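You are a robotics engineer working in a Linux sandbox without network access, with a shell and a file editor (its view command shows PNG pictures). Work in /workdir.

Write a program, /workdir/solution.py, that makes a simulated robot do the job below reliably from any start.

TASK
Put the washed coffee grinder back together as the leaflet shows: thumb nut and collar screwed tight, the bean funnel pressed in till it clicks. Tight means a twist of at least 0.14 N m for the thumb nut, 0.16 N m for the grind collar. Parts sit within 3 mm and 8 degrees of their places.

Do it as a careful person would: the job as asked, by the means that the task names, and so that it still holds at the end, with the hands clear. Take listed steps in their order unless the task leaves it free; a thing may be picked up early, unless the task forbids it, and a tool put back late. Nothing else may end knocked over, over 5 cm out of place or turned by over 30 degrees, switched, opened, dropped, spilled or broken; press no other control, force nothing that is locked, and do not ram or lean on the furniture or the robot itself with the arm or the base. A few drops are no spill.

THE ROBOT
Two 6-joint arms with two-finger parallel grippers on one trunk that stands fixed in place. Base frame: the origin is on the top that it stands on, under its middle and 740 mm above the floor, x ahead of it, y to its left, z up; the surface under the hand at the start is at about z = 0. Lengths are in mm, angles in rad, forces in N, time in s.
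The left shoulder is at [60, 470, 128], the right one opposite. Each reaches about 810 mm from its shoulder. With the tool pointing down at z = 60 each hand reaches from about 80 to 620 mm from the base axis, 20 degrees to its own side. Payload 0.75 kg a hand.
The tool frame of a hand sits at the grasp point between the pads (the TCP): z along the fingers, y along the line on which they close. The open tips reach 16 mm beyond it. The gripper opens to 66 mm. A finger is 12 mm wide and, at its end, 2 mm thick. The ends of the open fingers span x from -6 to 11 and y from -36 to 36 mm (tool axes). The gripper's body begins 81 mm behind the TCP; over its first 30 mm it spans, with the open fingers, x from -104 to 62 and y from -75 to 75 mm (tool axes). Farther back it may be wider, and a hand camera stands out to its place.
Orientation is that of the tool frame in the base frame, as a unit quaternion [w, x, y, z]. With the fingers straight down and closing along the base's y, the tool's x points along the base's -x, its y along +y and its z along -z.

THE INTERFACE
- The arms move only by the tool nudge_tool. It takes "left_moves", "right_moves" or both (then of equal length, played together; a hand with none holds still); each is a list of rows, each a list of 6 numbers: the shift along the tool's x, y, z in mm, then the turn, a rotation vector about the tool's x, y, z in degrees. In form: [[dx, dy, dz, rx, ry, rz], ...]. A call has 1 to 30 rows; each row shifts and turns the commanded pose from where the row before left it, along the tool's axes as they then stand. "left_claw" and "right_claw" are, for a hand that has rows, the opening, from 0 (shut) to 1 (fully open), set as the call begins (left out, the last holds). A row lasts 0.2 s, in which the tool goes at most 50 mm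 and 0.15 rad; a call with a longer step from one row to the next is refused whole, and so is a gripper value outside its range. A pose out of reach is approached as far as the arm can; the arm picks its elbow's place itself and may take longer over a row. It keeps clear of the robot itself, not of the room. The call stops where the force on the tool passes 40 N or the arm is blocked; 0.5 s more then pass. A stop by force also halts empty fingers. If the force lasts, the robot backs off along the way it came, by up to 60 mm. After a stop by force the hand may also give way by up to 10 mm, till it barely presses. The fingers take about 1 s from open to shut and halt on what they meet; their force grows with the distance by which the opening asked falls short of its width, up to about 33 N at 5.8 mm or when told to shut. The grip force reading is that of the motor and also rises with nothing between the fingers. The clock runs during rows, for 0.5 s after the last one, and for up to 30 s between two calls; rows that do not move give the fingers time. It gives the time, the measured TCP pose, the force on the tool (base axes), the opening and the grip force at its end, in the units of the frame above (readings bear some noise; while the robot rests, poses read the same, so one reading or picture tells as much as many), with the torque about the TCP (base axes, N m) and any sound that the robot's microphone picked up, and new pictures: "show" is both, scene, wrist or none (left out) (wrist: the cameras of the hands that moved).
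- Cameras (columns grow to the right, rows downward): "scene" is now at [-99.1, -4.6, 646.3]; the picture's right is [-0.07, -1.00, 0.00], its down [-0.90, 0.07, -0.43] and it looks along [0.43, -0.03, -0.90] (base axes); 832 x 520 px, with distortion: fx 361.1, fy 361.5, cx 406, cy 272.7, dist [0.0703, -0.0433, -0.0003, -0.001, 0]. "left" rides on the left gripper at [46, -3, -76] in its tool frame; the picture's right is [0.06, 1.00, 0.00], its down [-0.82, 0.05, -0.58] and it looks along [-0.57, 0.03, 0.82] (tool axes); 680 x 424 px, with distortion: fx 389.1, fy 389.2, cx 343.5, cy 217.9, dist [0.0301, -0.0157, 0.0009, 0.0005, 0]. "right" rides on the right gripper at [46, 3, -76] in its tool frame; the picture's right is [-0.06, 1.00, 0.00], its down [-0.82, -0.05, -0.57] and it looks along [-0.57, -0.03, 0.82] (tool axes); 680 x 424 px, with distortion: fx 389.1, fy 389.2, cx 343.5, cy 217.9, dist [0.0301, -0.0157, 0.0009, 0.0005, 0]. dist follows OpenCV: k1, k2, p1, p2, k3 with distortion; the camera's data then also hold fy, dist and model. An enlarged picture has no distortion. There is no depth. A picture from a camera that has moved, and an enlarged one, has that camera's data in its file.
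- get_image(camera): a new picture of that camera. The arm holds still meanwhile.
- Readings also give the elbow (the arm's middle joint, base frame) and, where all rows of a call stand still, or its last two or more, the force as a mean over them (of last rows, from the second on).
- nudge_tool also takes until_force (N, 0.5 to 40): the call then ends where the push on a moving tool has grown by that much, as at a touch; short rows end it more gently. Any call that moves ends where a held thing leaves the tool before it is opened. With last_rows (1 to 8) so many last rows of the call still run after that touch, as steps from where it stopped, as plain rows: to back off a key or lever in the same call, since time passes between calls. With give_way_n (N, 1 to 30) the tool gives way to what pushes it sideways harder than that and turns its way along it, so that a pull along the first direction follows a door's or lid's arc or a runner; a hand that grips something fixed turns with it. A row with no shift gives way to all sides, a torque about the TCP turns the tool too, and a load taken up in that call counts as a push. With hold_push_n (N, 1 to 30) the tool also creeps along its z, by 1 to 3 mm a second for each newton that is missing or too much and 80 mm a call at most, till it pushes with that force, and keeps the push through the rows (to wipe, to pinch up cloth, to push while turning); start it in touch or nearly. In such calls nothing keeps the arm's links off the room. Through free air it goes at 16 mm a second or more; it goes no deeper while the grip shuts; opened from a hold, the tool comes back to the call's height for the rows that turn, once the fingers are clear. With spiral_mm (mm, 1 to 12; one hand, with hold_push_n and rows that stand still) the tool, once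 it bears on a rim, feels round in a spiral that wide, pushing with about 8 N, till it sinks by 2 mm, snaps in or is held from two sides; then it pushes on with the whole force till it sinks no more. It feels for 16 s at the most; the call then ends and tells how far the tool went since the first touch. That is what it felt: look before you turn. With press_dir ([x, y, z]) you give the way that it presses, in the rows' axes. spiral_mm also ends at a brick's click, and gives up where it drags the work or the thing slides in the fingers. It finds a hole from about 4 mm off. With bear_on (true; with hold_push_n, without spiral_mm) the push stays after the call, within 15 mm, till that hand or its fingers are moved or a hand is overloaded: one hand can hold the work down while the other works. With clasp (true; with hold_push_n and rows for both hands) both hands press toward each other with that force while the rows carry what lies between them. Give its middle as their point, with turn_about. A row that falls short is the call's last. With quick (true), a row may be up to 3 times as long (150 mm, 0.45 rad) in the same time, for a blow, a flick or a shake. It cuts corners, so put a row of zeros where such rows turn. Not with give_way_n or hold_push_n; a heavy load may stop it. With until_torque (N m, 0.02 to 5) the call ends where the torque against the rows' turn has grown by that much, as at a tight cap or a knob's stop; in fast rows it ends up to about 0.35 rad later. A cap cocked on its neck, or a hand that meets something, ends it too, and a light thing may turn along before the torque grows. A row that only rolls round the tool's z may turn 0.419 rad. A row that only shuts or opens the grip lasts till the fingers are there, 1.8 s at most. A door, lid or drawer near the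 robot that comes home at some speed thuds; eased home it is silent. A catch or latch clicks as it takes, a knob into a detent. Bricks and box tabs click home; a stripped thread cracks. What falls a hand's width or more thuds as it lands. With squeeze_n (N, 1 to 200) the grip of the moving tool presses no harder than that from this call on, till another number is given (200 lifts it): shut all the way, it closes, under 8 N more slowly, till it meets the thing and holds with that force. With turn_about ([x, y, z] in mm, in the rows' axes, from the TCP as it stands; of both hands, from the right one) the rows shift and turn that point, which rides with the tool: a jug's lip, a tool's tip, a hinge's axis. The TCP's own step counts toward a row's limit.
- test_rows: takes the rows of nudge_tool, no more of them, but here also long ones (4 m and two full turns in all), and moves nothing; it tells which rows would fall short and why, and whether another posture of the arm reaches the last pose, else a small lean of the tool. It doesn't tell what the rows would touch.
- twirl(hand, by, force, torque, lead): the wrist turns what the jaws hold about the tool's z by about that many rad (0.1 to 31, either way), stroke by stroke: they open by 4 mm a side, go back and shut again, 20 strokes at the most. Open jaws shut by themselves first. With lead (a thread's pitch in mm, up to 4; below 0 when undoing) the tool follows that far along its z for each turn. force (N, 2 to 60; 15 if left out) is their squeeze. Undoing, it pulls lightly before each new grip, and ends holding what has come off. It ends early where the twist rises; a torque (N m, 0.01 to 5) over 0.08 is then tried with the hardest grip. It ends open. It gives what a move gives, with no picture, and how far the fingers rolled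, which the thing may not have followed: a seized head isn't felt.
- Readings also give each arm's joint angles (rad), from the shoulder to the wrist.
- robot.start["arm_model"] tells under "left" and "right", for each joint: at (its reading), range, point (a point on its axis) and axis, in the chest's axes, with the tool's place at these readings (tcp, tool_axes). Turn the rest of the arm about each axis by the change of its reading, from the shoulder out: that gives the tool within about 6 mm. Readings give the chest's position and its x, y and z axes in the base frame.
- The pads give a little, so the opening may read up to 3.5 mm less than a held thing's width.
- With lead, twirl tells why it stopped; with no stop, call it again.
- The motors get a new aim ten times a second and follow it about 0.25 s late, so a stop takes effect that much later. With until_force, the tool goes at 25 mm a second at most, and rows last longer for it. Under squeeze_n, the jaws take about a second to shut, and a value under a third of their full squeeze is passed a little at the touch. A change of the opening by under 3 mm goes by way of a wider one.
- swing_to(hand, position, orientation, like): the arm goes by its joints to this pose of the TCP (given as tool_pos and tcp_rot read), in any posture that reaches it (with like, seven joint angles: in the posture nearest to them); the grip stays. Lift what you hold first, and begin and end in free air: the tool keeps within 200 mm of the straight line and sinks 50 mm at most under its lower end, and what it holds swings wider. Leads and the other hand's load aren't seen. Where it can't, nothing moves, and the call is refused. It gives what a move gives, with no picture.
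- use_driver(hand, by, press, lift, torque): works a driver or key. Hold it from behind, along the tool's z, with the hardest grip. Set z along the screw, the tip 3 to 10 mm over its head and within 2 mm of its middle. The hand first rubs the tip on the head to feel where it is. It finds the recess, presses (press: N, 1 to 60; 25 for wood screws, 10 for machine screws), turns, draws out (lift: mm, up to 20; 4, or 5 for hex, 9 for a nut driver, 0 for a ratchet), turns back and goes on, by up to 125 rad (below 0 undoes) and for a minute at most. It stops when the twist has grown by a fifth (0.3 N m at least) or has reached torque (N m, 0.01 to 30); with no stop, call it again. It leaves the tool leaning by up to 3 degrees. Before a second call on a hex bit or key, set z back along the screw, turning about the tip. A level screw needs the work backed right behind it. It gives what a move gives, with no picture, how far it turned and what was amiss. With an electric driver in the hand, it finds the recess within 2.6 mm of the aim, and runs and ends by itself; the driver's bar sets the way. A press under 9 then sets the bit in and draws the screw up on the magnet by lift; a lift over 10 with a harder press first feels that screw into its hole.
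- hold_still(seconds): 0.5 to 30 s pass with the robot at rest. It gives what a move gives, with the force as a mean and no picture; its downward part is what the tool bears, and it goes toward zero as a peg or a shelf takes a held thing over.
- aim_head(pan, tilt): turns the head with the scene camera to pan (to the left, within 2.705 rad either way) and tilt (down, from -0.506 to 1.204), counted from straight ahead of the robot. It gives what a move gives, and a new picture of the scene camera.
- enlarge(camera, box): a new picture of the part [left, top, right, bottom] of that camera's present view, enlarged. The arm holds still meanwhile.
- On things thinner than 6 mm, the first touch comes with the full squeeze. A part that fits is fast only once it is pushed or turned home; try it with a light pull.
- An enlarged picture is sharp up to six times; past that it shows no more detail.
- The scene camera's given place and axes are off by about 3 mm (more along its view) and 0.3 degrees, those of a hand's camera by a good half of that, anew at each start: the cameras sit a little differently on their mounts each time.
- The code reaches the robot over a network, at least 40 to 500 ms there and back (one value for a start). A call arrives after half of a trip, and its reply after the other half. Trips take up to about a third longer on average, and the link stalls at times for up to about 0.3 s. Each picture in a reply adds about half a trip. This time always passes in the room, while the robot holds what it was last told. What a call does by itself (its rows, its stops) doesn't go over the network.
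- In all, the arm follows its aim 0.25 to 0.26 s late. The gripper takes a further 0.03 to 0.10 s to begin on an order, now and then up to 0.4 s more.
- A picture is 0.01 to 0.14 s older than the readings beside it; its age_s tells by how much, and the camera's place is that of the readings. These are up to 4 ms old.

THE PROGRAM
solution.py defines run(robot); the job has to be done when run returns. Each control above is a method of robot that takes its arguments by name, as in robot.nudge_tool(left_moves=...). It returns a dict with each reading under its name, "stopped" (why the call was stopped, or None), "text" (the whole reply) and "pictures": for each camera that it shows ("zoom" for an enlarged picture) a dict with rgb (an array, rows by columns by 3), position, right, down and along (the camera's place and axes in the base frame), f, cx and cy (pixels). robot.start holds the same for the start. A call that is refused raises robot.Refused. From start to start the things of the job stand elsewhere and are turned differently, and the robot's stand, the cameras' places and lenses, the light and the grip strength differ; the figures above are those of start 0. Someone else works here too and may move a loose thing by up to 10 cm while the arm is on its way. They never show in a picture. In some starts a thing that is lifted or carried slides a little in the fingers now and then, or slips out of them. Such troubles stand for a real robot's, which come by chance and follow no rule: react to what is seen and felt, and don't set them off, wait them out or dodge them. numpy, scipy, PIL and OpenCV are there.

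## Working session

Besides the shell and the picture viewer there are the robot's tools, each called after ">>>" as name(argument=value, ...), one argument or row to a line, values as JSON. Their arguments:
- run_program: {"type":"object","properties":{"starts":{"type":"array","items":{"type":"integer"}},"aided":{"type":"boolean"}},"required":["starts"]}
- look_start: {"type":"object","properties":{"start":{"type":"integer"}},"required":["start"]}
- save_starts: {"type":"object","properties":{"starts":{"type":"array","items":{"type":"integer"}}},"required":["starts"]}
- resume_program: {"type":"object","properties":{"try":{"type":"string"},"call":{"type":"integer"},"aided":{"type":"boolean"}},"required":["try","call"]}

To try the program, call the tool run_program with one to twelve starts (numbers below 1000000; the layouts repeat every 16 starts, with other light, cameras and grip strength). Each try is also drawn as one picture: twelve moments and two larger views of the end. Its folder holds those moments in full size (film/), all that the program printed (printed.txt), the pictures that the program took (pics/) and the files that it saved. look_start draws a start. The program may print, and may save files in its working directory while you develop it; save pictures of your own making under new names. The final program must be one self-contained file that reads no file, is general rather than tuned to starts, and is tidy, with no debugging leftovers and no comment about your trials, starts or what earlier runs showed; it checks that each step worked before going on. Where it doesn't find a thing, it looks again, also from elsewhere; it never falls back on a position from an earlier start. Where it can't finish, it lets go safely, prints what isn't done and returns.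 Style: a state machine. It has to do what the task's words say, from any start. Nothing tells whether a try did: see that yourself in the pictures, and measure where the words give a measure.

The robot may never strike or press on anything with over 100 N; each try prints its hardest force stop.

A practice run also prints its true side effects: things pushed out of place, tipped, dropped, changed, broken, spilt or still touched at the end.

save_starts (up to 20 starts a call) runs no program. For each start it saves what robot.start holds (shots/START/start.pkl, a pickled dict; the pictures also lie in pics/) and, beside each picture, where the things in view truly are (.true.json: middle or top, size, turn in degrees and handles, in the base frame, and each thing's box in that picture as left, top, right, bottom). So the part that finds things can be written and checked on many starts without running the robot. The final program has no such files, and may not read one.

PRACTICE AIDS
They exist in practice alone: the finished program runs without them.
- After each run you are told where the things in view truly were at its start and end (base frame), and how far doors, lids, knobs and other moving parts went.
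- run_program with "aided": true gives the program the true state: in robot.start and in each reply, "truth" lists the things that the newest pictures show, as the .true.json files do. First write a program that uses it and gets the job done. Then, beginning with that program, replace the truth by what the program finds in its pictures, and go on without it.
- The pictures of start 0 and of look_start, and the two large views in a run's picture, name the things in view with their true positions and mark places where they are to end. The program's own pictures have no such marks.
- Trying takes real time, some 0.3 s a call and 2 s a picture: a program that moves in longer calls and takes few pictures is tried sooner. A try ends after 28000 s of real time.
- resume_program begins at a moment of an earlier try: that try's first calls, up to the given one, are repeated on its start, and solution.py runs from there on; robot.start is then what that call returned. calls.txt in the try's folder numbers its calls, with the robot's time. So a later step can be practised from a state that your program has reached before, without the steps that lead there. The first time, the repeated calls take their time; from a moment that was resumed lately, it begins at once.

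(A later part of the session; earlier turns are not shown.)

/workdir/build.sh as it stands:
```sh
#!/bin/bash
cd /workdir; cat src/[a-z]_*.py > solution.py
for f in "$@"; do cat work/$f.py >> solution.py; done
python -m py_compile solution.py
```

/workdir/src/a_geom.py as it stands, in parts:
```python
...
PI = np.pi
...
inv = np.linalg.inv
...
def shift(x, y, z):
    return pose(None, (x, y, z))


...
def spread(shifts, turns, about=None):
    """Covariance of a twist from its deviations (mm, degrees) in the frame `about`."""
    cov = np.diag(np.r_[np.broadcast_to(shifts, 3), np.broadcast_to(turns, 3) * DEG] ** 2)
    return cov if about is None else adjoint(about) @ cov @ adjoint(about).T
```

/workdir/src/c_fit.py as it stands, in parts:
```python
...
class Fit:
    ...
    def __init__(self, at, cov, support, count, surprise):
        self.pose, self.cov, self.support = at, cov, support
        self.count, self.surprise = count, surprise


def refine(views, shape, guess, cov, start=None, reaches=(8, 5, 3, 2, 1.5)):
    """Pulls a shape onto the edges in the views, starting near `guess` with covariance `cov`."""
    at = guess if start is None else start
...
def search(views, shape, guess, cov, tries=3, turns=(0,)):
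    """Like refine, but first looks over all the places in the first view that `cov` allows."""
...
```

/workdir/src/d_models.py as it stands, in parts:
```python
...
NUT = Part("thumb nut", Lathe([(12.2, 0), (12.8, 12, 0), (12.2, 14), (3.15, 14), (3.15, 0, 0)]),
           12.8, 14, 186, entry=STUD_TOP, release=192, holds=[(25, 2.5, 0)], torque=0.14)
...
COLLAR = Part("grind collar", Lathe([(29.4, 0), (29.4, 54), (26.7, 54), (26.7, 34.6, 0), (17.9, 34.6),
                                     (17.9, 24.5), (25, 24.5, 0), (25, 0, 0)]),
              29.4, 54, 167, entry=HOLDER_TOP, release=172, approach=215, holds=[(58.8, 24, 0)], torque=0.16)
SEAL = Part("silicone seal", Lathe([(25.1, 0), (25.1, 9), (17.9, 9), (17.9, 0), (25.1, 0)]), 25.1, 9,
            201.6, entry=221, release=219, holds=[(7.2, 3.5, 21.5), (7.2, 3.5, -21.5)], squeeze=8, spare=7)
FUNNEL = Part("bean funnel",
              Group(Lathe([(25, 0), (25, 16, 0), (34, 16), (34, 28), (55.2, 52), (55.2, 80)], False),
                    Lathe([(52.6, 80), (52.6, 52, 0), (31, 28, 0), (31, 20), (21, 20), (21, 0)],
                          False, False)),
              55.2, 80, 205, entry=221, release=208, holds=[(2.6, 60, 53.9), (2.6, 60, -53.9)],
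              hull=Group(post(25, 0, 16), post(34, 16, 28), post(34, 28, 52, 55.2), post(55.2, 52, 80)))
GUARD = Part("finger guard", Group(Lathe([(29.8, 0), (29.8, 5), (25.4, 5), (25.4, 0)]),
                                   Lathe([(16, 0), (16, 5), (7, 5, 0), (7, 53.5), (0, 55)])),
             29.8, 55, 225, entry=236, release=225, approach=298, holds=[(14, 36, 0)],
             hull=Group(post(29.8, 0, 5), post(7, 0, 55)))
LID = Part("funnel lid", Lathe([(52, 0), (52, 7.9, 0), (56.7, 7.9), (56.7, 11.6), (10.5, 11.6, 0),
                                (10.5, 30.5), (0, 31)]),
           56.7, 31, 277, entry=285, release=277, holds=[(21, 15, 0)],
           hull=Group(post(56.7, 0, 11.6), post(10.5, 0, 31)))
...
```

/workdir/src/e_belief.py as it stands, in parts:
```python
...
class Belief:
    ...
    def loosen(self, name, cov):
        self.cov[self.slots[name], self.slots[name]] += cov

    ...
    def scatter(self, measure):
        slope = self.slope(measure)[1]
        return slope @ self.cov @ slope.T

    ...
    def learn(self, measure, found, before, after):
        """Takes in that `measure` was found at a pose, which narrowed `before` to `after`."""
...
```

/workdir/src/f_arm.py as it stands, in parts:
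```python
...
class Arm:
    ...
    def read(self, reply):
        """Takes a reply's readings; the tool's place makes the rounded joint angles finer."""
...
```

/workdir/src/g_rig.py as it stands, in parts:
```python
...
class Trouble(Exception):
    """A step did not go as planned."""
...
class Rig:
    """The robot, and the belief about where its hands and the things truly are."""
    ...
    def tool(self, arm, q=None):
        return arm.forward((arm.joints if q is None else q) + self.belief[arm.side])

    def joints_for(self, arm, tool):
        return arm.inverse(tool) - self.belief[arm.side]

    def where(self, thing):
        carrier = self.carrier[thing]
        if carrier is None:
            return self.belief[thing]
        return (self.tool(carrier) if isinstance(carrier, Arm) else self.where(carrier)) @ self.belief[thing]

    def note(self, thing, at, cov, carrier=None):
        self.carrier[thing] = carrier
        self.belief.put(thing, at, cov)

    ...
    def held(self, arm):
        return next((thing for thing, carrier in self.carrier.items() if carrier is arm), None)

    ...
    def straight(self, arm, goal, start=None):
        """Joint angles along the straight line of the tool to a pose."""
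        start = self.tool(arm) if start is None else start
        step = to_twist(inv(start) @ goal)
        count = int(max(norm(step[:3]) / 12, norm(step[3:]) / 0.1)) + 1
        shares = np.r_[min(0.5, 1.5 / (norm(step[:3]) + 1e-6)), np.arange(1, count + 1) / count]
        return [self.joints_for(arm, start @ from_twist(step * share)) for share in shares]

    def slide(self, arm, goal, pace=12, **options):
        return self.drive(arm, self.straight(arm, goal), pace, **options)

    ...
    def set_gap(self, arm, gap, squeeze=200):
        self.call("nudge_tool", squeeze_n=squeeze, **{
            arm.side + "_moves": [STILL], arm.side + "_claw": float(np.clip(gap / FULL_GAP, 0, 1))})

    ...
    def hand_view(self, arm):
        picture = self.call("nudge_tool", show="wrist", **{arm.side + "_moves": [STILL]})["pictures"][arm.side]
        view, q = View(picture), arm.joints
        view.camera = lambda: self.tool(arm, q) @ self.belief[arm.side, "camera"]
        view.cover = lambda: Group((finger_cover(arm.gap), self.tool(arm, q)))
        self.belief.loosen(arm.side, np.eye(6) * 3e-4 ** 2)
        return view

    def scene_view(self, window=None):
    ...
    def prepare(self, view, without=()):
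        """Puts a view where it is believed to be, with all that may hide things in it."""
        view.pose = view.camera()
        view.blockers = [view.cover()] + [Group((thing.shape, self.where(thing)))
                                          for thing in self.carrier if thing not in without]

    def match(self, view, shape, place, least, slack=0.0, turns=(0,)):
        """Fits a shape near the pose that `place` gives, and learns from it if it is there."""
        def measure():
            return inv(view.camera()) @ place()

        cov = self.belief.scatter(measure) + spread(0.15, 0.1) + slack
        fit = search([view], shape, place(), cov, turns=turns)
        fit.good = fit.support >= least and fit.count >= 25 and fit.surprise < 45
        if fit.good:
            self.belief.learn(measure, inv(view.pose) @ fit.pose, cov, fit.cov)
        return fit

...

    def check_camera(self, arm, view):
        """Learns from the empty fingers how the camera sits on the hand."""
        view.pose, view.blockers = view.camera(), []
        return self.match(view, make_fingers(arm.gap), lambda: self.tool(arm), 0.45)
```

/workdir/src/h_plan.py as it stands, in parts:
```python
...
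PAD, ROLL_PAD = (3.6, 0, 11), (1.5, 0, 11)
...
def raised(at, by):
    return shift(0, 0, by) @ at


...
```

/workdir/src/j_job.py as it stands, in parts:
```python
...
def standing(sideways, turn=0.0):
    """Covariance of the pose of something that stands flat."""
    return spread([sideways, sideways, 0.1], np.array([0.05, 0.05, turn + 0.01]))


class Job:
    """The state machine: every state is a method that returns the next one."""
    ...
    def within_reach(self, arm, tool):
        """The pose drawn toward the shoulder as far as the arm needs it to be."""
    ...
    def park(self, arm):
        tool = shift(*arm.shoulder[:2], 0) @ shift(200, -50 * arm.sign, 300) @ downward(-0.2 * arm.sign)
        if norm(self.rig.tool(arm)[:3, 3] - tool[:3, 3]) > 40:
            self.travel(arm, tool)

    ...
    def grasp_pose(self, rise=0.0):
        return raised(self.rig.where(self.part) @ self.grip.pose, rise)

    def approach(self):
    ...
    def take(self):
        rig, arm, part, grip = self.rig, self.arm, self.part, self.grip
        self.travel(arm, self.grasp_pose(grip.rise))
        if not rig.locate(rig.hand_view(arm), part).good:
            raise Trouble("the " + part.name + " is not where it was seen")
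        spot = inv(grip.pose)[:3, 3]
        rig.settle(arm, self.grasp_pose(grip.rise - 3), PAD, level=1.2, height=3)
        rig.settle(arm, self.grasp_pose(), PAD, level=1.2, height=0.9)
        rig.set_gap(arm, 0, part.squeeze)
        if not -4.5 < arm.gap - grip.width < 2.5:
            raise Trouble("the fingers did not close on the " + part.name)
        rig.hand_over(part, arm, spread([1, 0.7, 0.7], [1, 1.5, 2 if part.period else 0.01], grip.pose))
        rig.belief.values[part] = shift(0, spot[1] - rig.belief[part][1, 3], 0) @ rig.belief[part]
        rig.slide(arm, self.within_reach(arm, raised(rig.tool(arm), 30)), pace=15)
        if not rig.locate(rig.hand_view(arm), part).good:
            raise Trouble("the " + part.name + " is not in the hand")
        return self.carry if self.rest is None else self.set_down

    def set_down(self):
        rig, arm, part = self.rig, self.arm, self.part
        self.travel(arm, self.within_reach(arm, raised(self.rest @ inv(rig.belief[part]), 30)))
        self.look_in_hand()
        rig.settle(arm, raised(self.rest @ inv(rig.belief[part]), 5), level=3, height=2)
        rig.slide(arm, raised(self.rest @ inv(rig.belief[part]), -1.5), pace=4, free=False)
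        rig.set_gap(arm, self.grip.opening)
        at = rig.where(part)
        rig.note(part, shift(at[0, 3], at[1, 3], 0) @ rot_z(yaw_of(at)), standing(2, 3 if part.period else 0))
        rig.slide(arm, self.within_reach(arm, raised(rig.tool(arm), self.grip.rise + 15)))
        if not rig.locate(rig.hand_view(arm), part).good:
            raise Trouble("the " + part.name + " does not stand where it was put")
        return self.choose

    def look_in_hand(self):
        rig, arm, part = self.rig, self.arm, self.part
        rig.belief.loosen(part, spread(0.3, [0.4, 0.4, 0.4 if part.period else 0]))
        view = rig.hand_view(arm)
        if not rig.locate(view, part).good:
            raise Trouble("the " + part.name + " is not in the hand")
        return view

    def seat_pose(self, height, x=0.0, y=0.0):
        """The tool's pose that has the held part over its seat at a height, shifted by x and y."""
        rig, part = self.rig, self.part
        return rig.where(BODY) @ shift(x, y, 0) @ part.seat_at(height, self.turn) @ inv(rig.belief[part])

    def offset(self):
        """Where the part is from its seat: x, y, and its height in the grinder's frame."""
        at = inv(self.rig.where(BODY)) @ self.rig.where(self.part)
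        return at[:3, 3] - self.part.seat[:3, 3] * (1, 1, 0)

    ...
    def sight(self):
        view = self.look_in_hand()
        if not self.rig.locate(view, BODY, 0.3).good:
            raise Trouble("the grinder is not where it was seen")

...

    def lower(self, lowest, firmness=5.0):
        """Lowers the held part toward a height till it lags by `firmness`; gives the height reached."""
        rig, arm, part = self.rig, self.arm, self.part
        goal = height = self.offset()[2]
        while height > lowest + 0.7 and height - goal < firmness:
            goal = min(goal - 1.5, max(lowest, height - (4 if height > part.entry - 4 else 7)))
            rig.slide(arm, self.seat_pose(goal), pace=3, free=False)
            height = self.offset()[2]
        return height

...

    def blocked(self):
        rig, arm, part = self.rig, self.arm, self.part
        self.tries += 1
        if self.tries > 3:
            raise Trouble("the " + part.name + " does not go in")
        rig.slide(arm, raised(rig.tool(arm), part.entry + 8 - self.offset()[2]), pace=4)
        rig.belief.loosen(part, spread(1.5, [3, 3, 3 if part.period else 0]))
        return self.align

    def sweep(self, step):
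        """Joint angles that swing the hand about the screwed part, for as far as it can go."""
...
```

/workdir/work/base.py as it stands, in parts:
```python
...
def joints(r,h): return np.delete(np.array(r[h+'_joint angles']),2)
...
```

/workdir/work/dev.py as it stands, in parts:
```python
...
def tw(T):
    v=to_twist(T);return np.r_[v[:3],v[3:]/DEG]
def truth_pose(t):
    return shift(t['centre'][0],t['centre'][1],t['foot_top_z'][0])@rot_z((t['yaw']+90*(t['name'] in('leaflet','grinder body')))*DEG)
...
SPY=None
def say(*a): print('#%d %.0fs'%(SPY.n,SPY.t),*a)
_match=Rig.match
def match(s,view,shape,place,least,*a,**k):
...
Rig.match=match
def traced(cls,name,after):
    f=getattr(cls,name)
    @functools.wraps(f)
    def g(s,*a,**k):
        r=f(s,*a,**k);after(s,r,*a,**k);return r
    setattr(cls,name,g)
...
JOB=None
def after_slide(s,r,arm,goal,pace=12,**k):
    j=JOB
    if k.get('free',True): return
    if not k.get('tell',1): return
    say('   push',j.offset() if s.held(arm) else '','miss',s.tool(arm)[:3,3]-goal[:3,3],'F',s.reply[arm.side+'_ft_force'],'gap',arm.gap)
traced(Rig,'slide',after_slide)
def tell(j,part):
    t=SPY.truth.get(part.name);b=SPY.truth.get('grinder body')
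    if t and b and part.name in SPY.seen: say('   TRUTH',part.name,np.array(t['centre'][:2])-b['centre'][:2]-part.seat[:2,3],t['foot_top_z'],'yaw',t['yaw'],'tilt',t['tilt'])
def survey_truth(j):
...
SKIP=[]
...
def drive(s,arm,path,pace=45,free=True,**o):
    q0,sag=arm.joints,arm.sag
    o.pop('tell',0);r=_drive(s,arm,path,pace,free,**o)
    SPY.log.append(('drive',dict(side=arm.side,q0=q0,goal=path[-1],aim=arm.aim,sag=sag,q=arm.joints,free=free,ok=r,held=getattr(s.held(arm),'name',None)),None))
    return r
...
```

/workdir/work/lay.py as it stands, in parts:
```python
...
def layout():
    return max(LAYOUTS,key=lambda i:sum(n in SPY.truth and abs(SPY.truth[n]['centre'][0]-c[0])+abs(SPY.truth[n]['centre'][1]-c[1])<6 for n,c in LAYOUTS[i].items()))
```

View /workdir/work/m1.png

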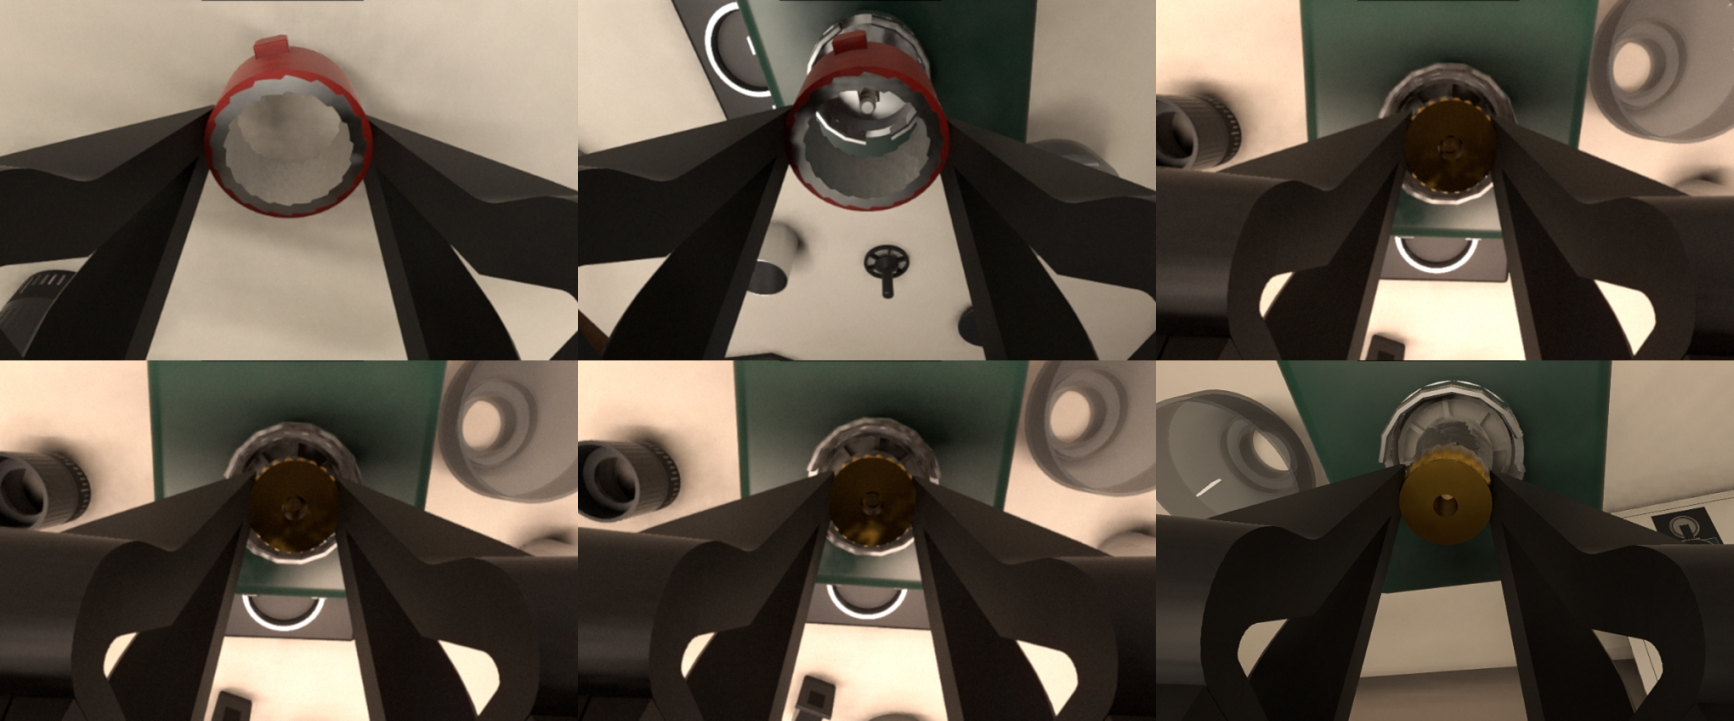

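```bash
cd /workdir && grep "=====" runs/010_start5/printed.txt runs/010_start2/printed.txt
python - <<'EOF'
p='src/g_rig.py';s=open(p).read()
a=s.index("    def match(self");b=s.index("    def check_camera")
s=s[:a]+'''    def fit(self, view, shape, place, slack=0.0, turns=(0,)):
        """Fits a shape near the pose that `place` gives."""
        def measure():
            return inv(view.camera()) @ place()

        cov = self.belief.scatter(measure) + spread(0.15, 0.1) + slack
        fit = search([view], shape, place(), cov, turns=turns)
        fit.learn = lambda: self.belief.learn(measure, inv(view.pose) @ fit.pose, cov, fit.cov)
        return fit

    def match(self, view, shape, place, least):
        """Fits a shape, and learns from it if it is there."""
        fit = self.fit(view, shape, place)
        if fit.holds(least):
            fit.learn()
        return fit.holds(least)

    def locate(self, view, thing, least=0.4):
        self.prepare(view, [thing])
        return self.match(view, thing.shape, lambda: self.where(thing), least)

    def follow(self, view, thing, play, least=0.4):
        """Like locate, for a thing that may have moved by as much as the covariance `play`."""
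        self.prepare(view, [thing])
        near, far = (self.fit(view, thing.shape, lambda: self.where(thing), slack) for slack in (0.0, play))
        if far.holds(least) and far.support > near.support + 0.05:
            self.belief.loosen(thing, play)
            near = far
        if near.holds(least):
            near.learn()
        return near.holds(least)

'''+s[b:]
open(p,'w').write(s)

p='src/c_fit.py';s=open(p).read()
s=s.replace('''        self.count, self.surprise = count, surprise
''','''        self.count, self.surprise = count, surprise

    def holds(self, least):
        return self.support >= least and self.count >= 25 and self.surprise < 45
''')
open(p,'w').write(s)

p='src/j_job.py';s=open(p).read()
s=s.replace(".good:",":")
a=s.index("    def look_in_hand(self):");b=s.index("    def seat_pose(")
s=s[:a]+'''    def look_in_hand(self):
        """Checks that the part is still held, and how it now lies between the fingers."""
        rig, arm, part = self.rig, self.arm, self.part
        view = rig.hand_view(arm)
        pads = inv(rig.belief[part]) @ shift(*PAD)
        rig.belief.loosen(part, spread([0.3, 0.1, 0.3], [0.2, 0.5, 0.2], pads))
        play = spread([3, 0.5, 3], [1.5, 8, 1.5], pads) + spread(0, [0, 0, 3 if part.period else 0])
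        if not (self.gripping() and rig.follow(view, part, play, 0.25)):
            raise Trouble("the " + part.name + " is not in the hand")
        return view

    def gripping(self):
        return -4.5 < self.arm.gap - self.grip.width < 2.5

'''+s[b:]
s=s.replace("        if not -4.5 < arm.gap - grip.width < 2.5:","        if not self.gripping():")
s=s.replace('''        if not rig.locate(rig.hand_view(arm), part):
            raise Trouble("the " + part.name + " is not in the hand")
''','''        self.look_in_hand()
''')
a=s.index("    def lower(self");b=s.index("    def blocked(self):")
s=s[:a]+'''    def lower(self, lowest):
        """Lowers the held part toward a height, rocking it where it catches; False if it stays stuck."""
        rig, arm = self.rig, self.arm
        height, stalls = self.offset()[2], 0
        while height > lowest + (2.5 if stalls else 1):
            if stalls > 3:
                return False
            goal = max(lowest - 1 - stalls, height - 7)
            if stalls:
                ring = [(0.7 + 0.8 * stalls) * np.array([np.cos(a), np.sin(a)]) for a in np.arange(12) * PI / 3]
                path = [rig.joints_for(arm, self.seat_pose(goal, *aside)) for aside in ring + [(0, 0)]]
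            else:
                path = rig.straight(arm, self.seat_pose(goal))
            if not rig.drive(arm, path, pace=4, free=False):
                raise Trouble("the arm was stopped")
            before, height = height, self.offset()[2]
            stalls = 0 if before - height > 2.5 else stalls + 1
        return True

    def insert(self):
        part = self.part
        if not self.lower(part.release):
            return self.blocked
        return self.start_thread if part.torque else self.let_go

'''+s[b:]
open(p,'w').write(s)

p='work/dev.py';s=open(p).read()
a=s.index("_match=Rig.match");b=s.index("def traced(")
s=s[:a]+'''_fit=Rig.fit
def fit_(s,view,shape,place,slack=0.,**k):
    guess=place();cov=s.belief.scatter(lambda:inv(view.camera())@place())+spread(.15,.1)+slack
    fit=_fit(s,view,shape,place,slack,**k)
    name=next((t.name for t in s.carrier if t.shape is shape),'fingers')
    d=tw(inv(guess)@fit.pose)
    if not(name=='fingers' and fit.support>.6): say('   fit',name,'wide' if np.any(slack) else '','%.2f n%d s%.0f'%(fit.support,fit.count,fit.surprise),np.round(d,1))
    SPY.log.append(('fit',dict(n=SPY.n,name=name,sum=int(view.rgb.sum()),cam=view.pose,guess=guess,cov=cov,wide=bool(np.any(slack)),pose=fit.pose,support=fit.support,
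        things={t.name:s.where(t) for t in s.carrier},held=[t.name for t,c in s.carrier.items() if isinstance(c,Arm)],tools={a.side:(s.tool(a),a.gap) for a in s.arms},truth=dict(SPY.truth),seen=SPY.seen),None))
    return fit
Rig.fit=fit_
'''+s[b:]
a=s.index("def after_slide");b=s.index("def tell(")
s=s[:a]+s[b:]
s=s.replace("""    return r
Rig.drive=drive""","""    if not free and s.held(arm): say('   push',len(path),JOB.offset(),'F',s.reply[arm.side+'_ft_force'],'gap',arm.gap)
    return r
Rig.drive=drive""")
open(p,'w').write(s)
EOF
cat > work/x4.py <<'EOF'
PLAN={9:'cup chute wheel cone nut',5:'cup chute',10:'cup chute wheel cone nut ring',2:'cup chute wheel cone',11:'cup chute wheel cone nut',4:'cup chute wheel cone',15:'cup chute wheel cone nut collar',7:'cup chute wheel cone nut'}
def survey(j):
    SKIP.extend(PLAN.get(layout(),'').split())
    return survey_truth(j)
Job.survey=survey
def RECOVER(j):
    rig,arm,part=j.rig,j.arm,j.part
    if rig.held(arm) and j.gripping() and rig.where(part)[2,3]>40: raise Trouble('still held')
    rig.set_gap(arm,66);rig.slide(arm,j.within_reach(arm,raised(rig.tool(arm),60)));rig.carrier.pop(part);j.park(arm)
    rig.scene_view();t=SPY.truth[part.name];say('refound',t['centre'],t['tilt'],t['foot_top_z'])
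    if t['tilt']>10: raise Trouble('tipped')
    rig.note(part,truth_pose(t),standing(2,2 if part.period else 0))
    return j.choose
def mom(j):
    rig,arm=j.rig,j.arm
    return 'M',rig.reply[arm.side+'_moment'],'F',rig.reply[arm.side+'_ft_force'],'lag',np.round((arm.aim-arm.joints)*1e3),'gap',arm.gap
_screw=Job.screw
def screw(j):
    tell(j,j.part);q=j.arm.joints;j.ns=getattr(j,'ns',0)+1
    if j.ns>24: return j.let_go
    r=_screw(j);say('   stroke %.2f'%(j.arm.joints[5]-q[5]),j.offset(),*mom(j));return r
Job.screw=screw
def tighten(j):
    rig,arm,part=j.rig,j.arm,j.part
    rig.hand_view(arm);tell(j,part);say(*mom(j))
    t=SPY.truth[part.name]['foot_top_z'][0]
    if part is NUT and t>187.5:
        say('false stop');return j.regrip
    full=j.sweep(-.04)
    for k in range(min(len(full),3 if layout() in(5,9,11) else 8)):
        rig.drive(arm,[full[k]],free=False,show='wrist');tell(j,part);say('   more',k,'roll %.3f'%arm.joints[5],*mom(j))
    j.ns=0
    return j.let_go
Job.tighten=tighten
_blocked=Job.blocked
def blocked(j):
    rig,arm=j.rig,j.arm
    say('BLOCKED',j.offset());j.sight();tell(j,j.part);say(j.offset())
    if j.part is COLLAR: return j.start_thread
    if j.part in(FUNNEL,GUARD,LID): return j.let_go
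    return _blocked(j)
Job.blocked=blocked
_insert=Job.insert
def insert(j):
    rig,arm,part=j.rig,j.arm,j.part
    if part is NUT:
        if j.lower(193): return j.start_thread
    if part in(COLLAR,FUNNEL,GUARD,LID):
        goal=h=j.offset()[2]
        while h-goal<(16 if part is FUNNEL else 7):
            goal=min(goal-3,h-5);rig.slide(arm,j.seat_pose(goal),pace=3,free=False);h=j.offset()[2]
        return j.blocked
    return _insert(j)
Job.insert=insert
_check=Job.check
def check(j):
    part=j.part;r=_check(j);t=SPY.truth[part.name]
    if part is COLLAR:
        dz=t['foot_top_z'][0]-167
        for p in(SEAL,FUNNEL,GUARD,LID):
            p.seat=raised(p.seat,dz);p.entry+=dz;p.release+=dz;p.approach+=dz
    return r
Job.check=check
EOF
./build.sh dev lay x4
```

```text
runs/010_start5/printed.txt:#18 34s ===== sweeper wheel left lean 8 rest None
runs/010_start5/printed.txt:#189 322s ===== cone burr left lean 8 rest None
runs/010_start5/printed.txt:#388 644s ===== thumb nut left lean -20 rest None
runs/010_start2/printed.txt:#18 46s ===== grounds chute left lean 0 rest None
runs/010_start2/printed.txt:#25 58s ===== grounds chute left lean 8 rest None
runs/010_start2/printed.txt:#53 116s ===== sweeper wheel left lean 0 rest None
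runs/010_start2/printed.txt:#79 168s ===== cone burr left lean 0 rest None
runs/010_start2/printed.txt:#110 229s ===== thumb nut left lean 0 rest None
```

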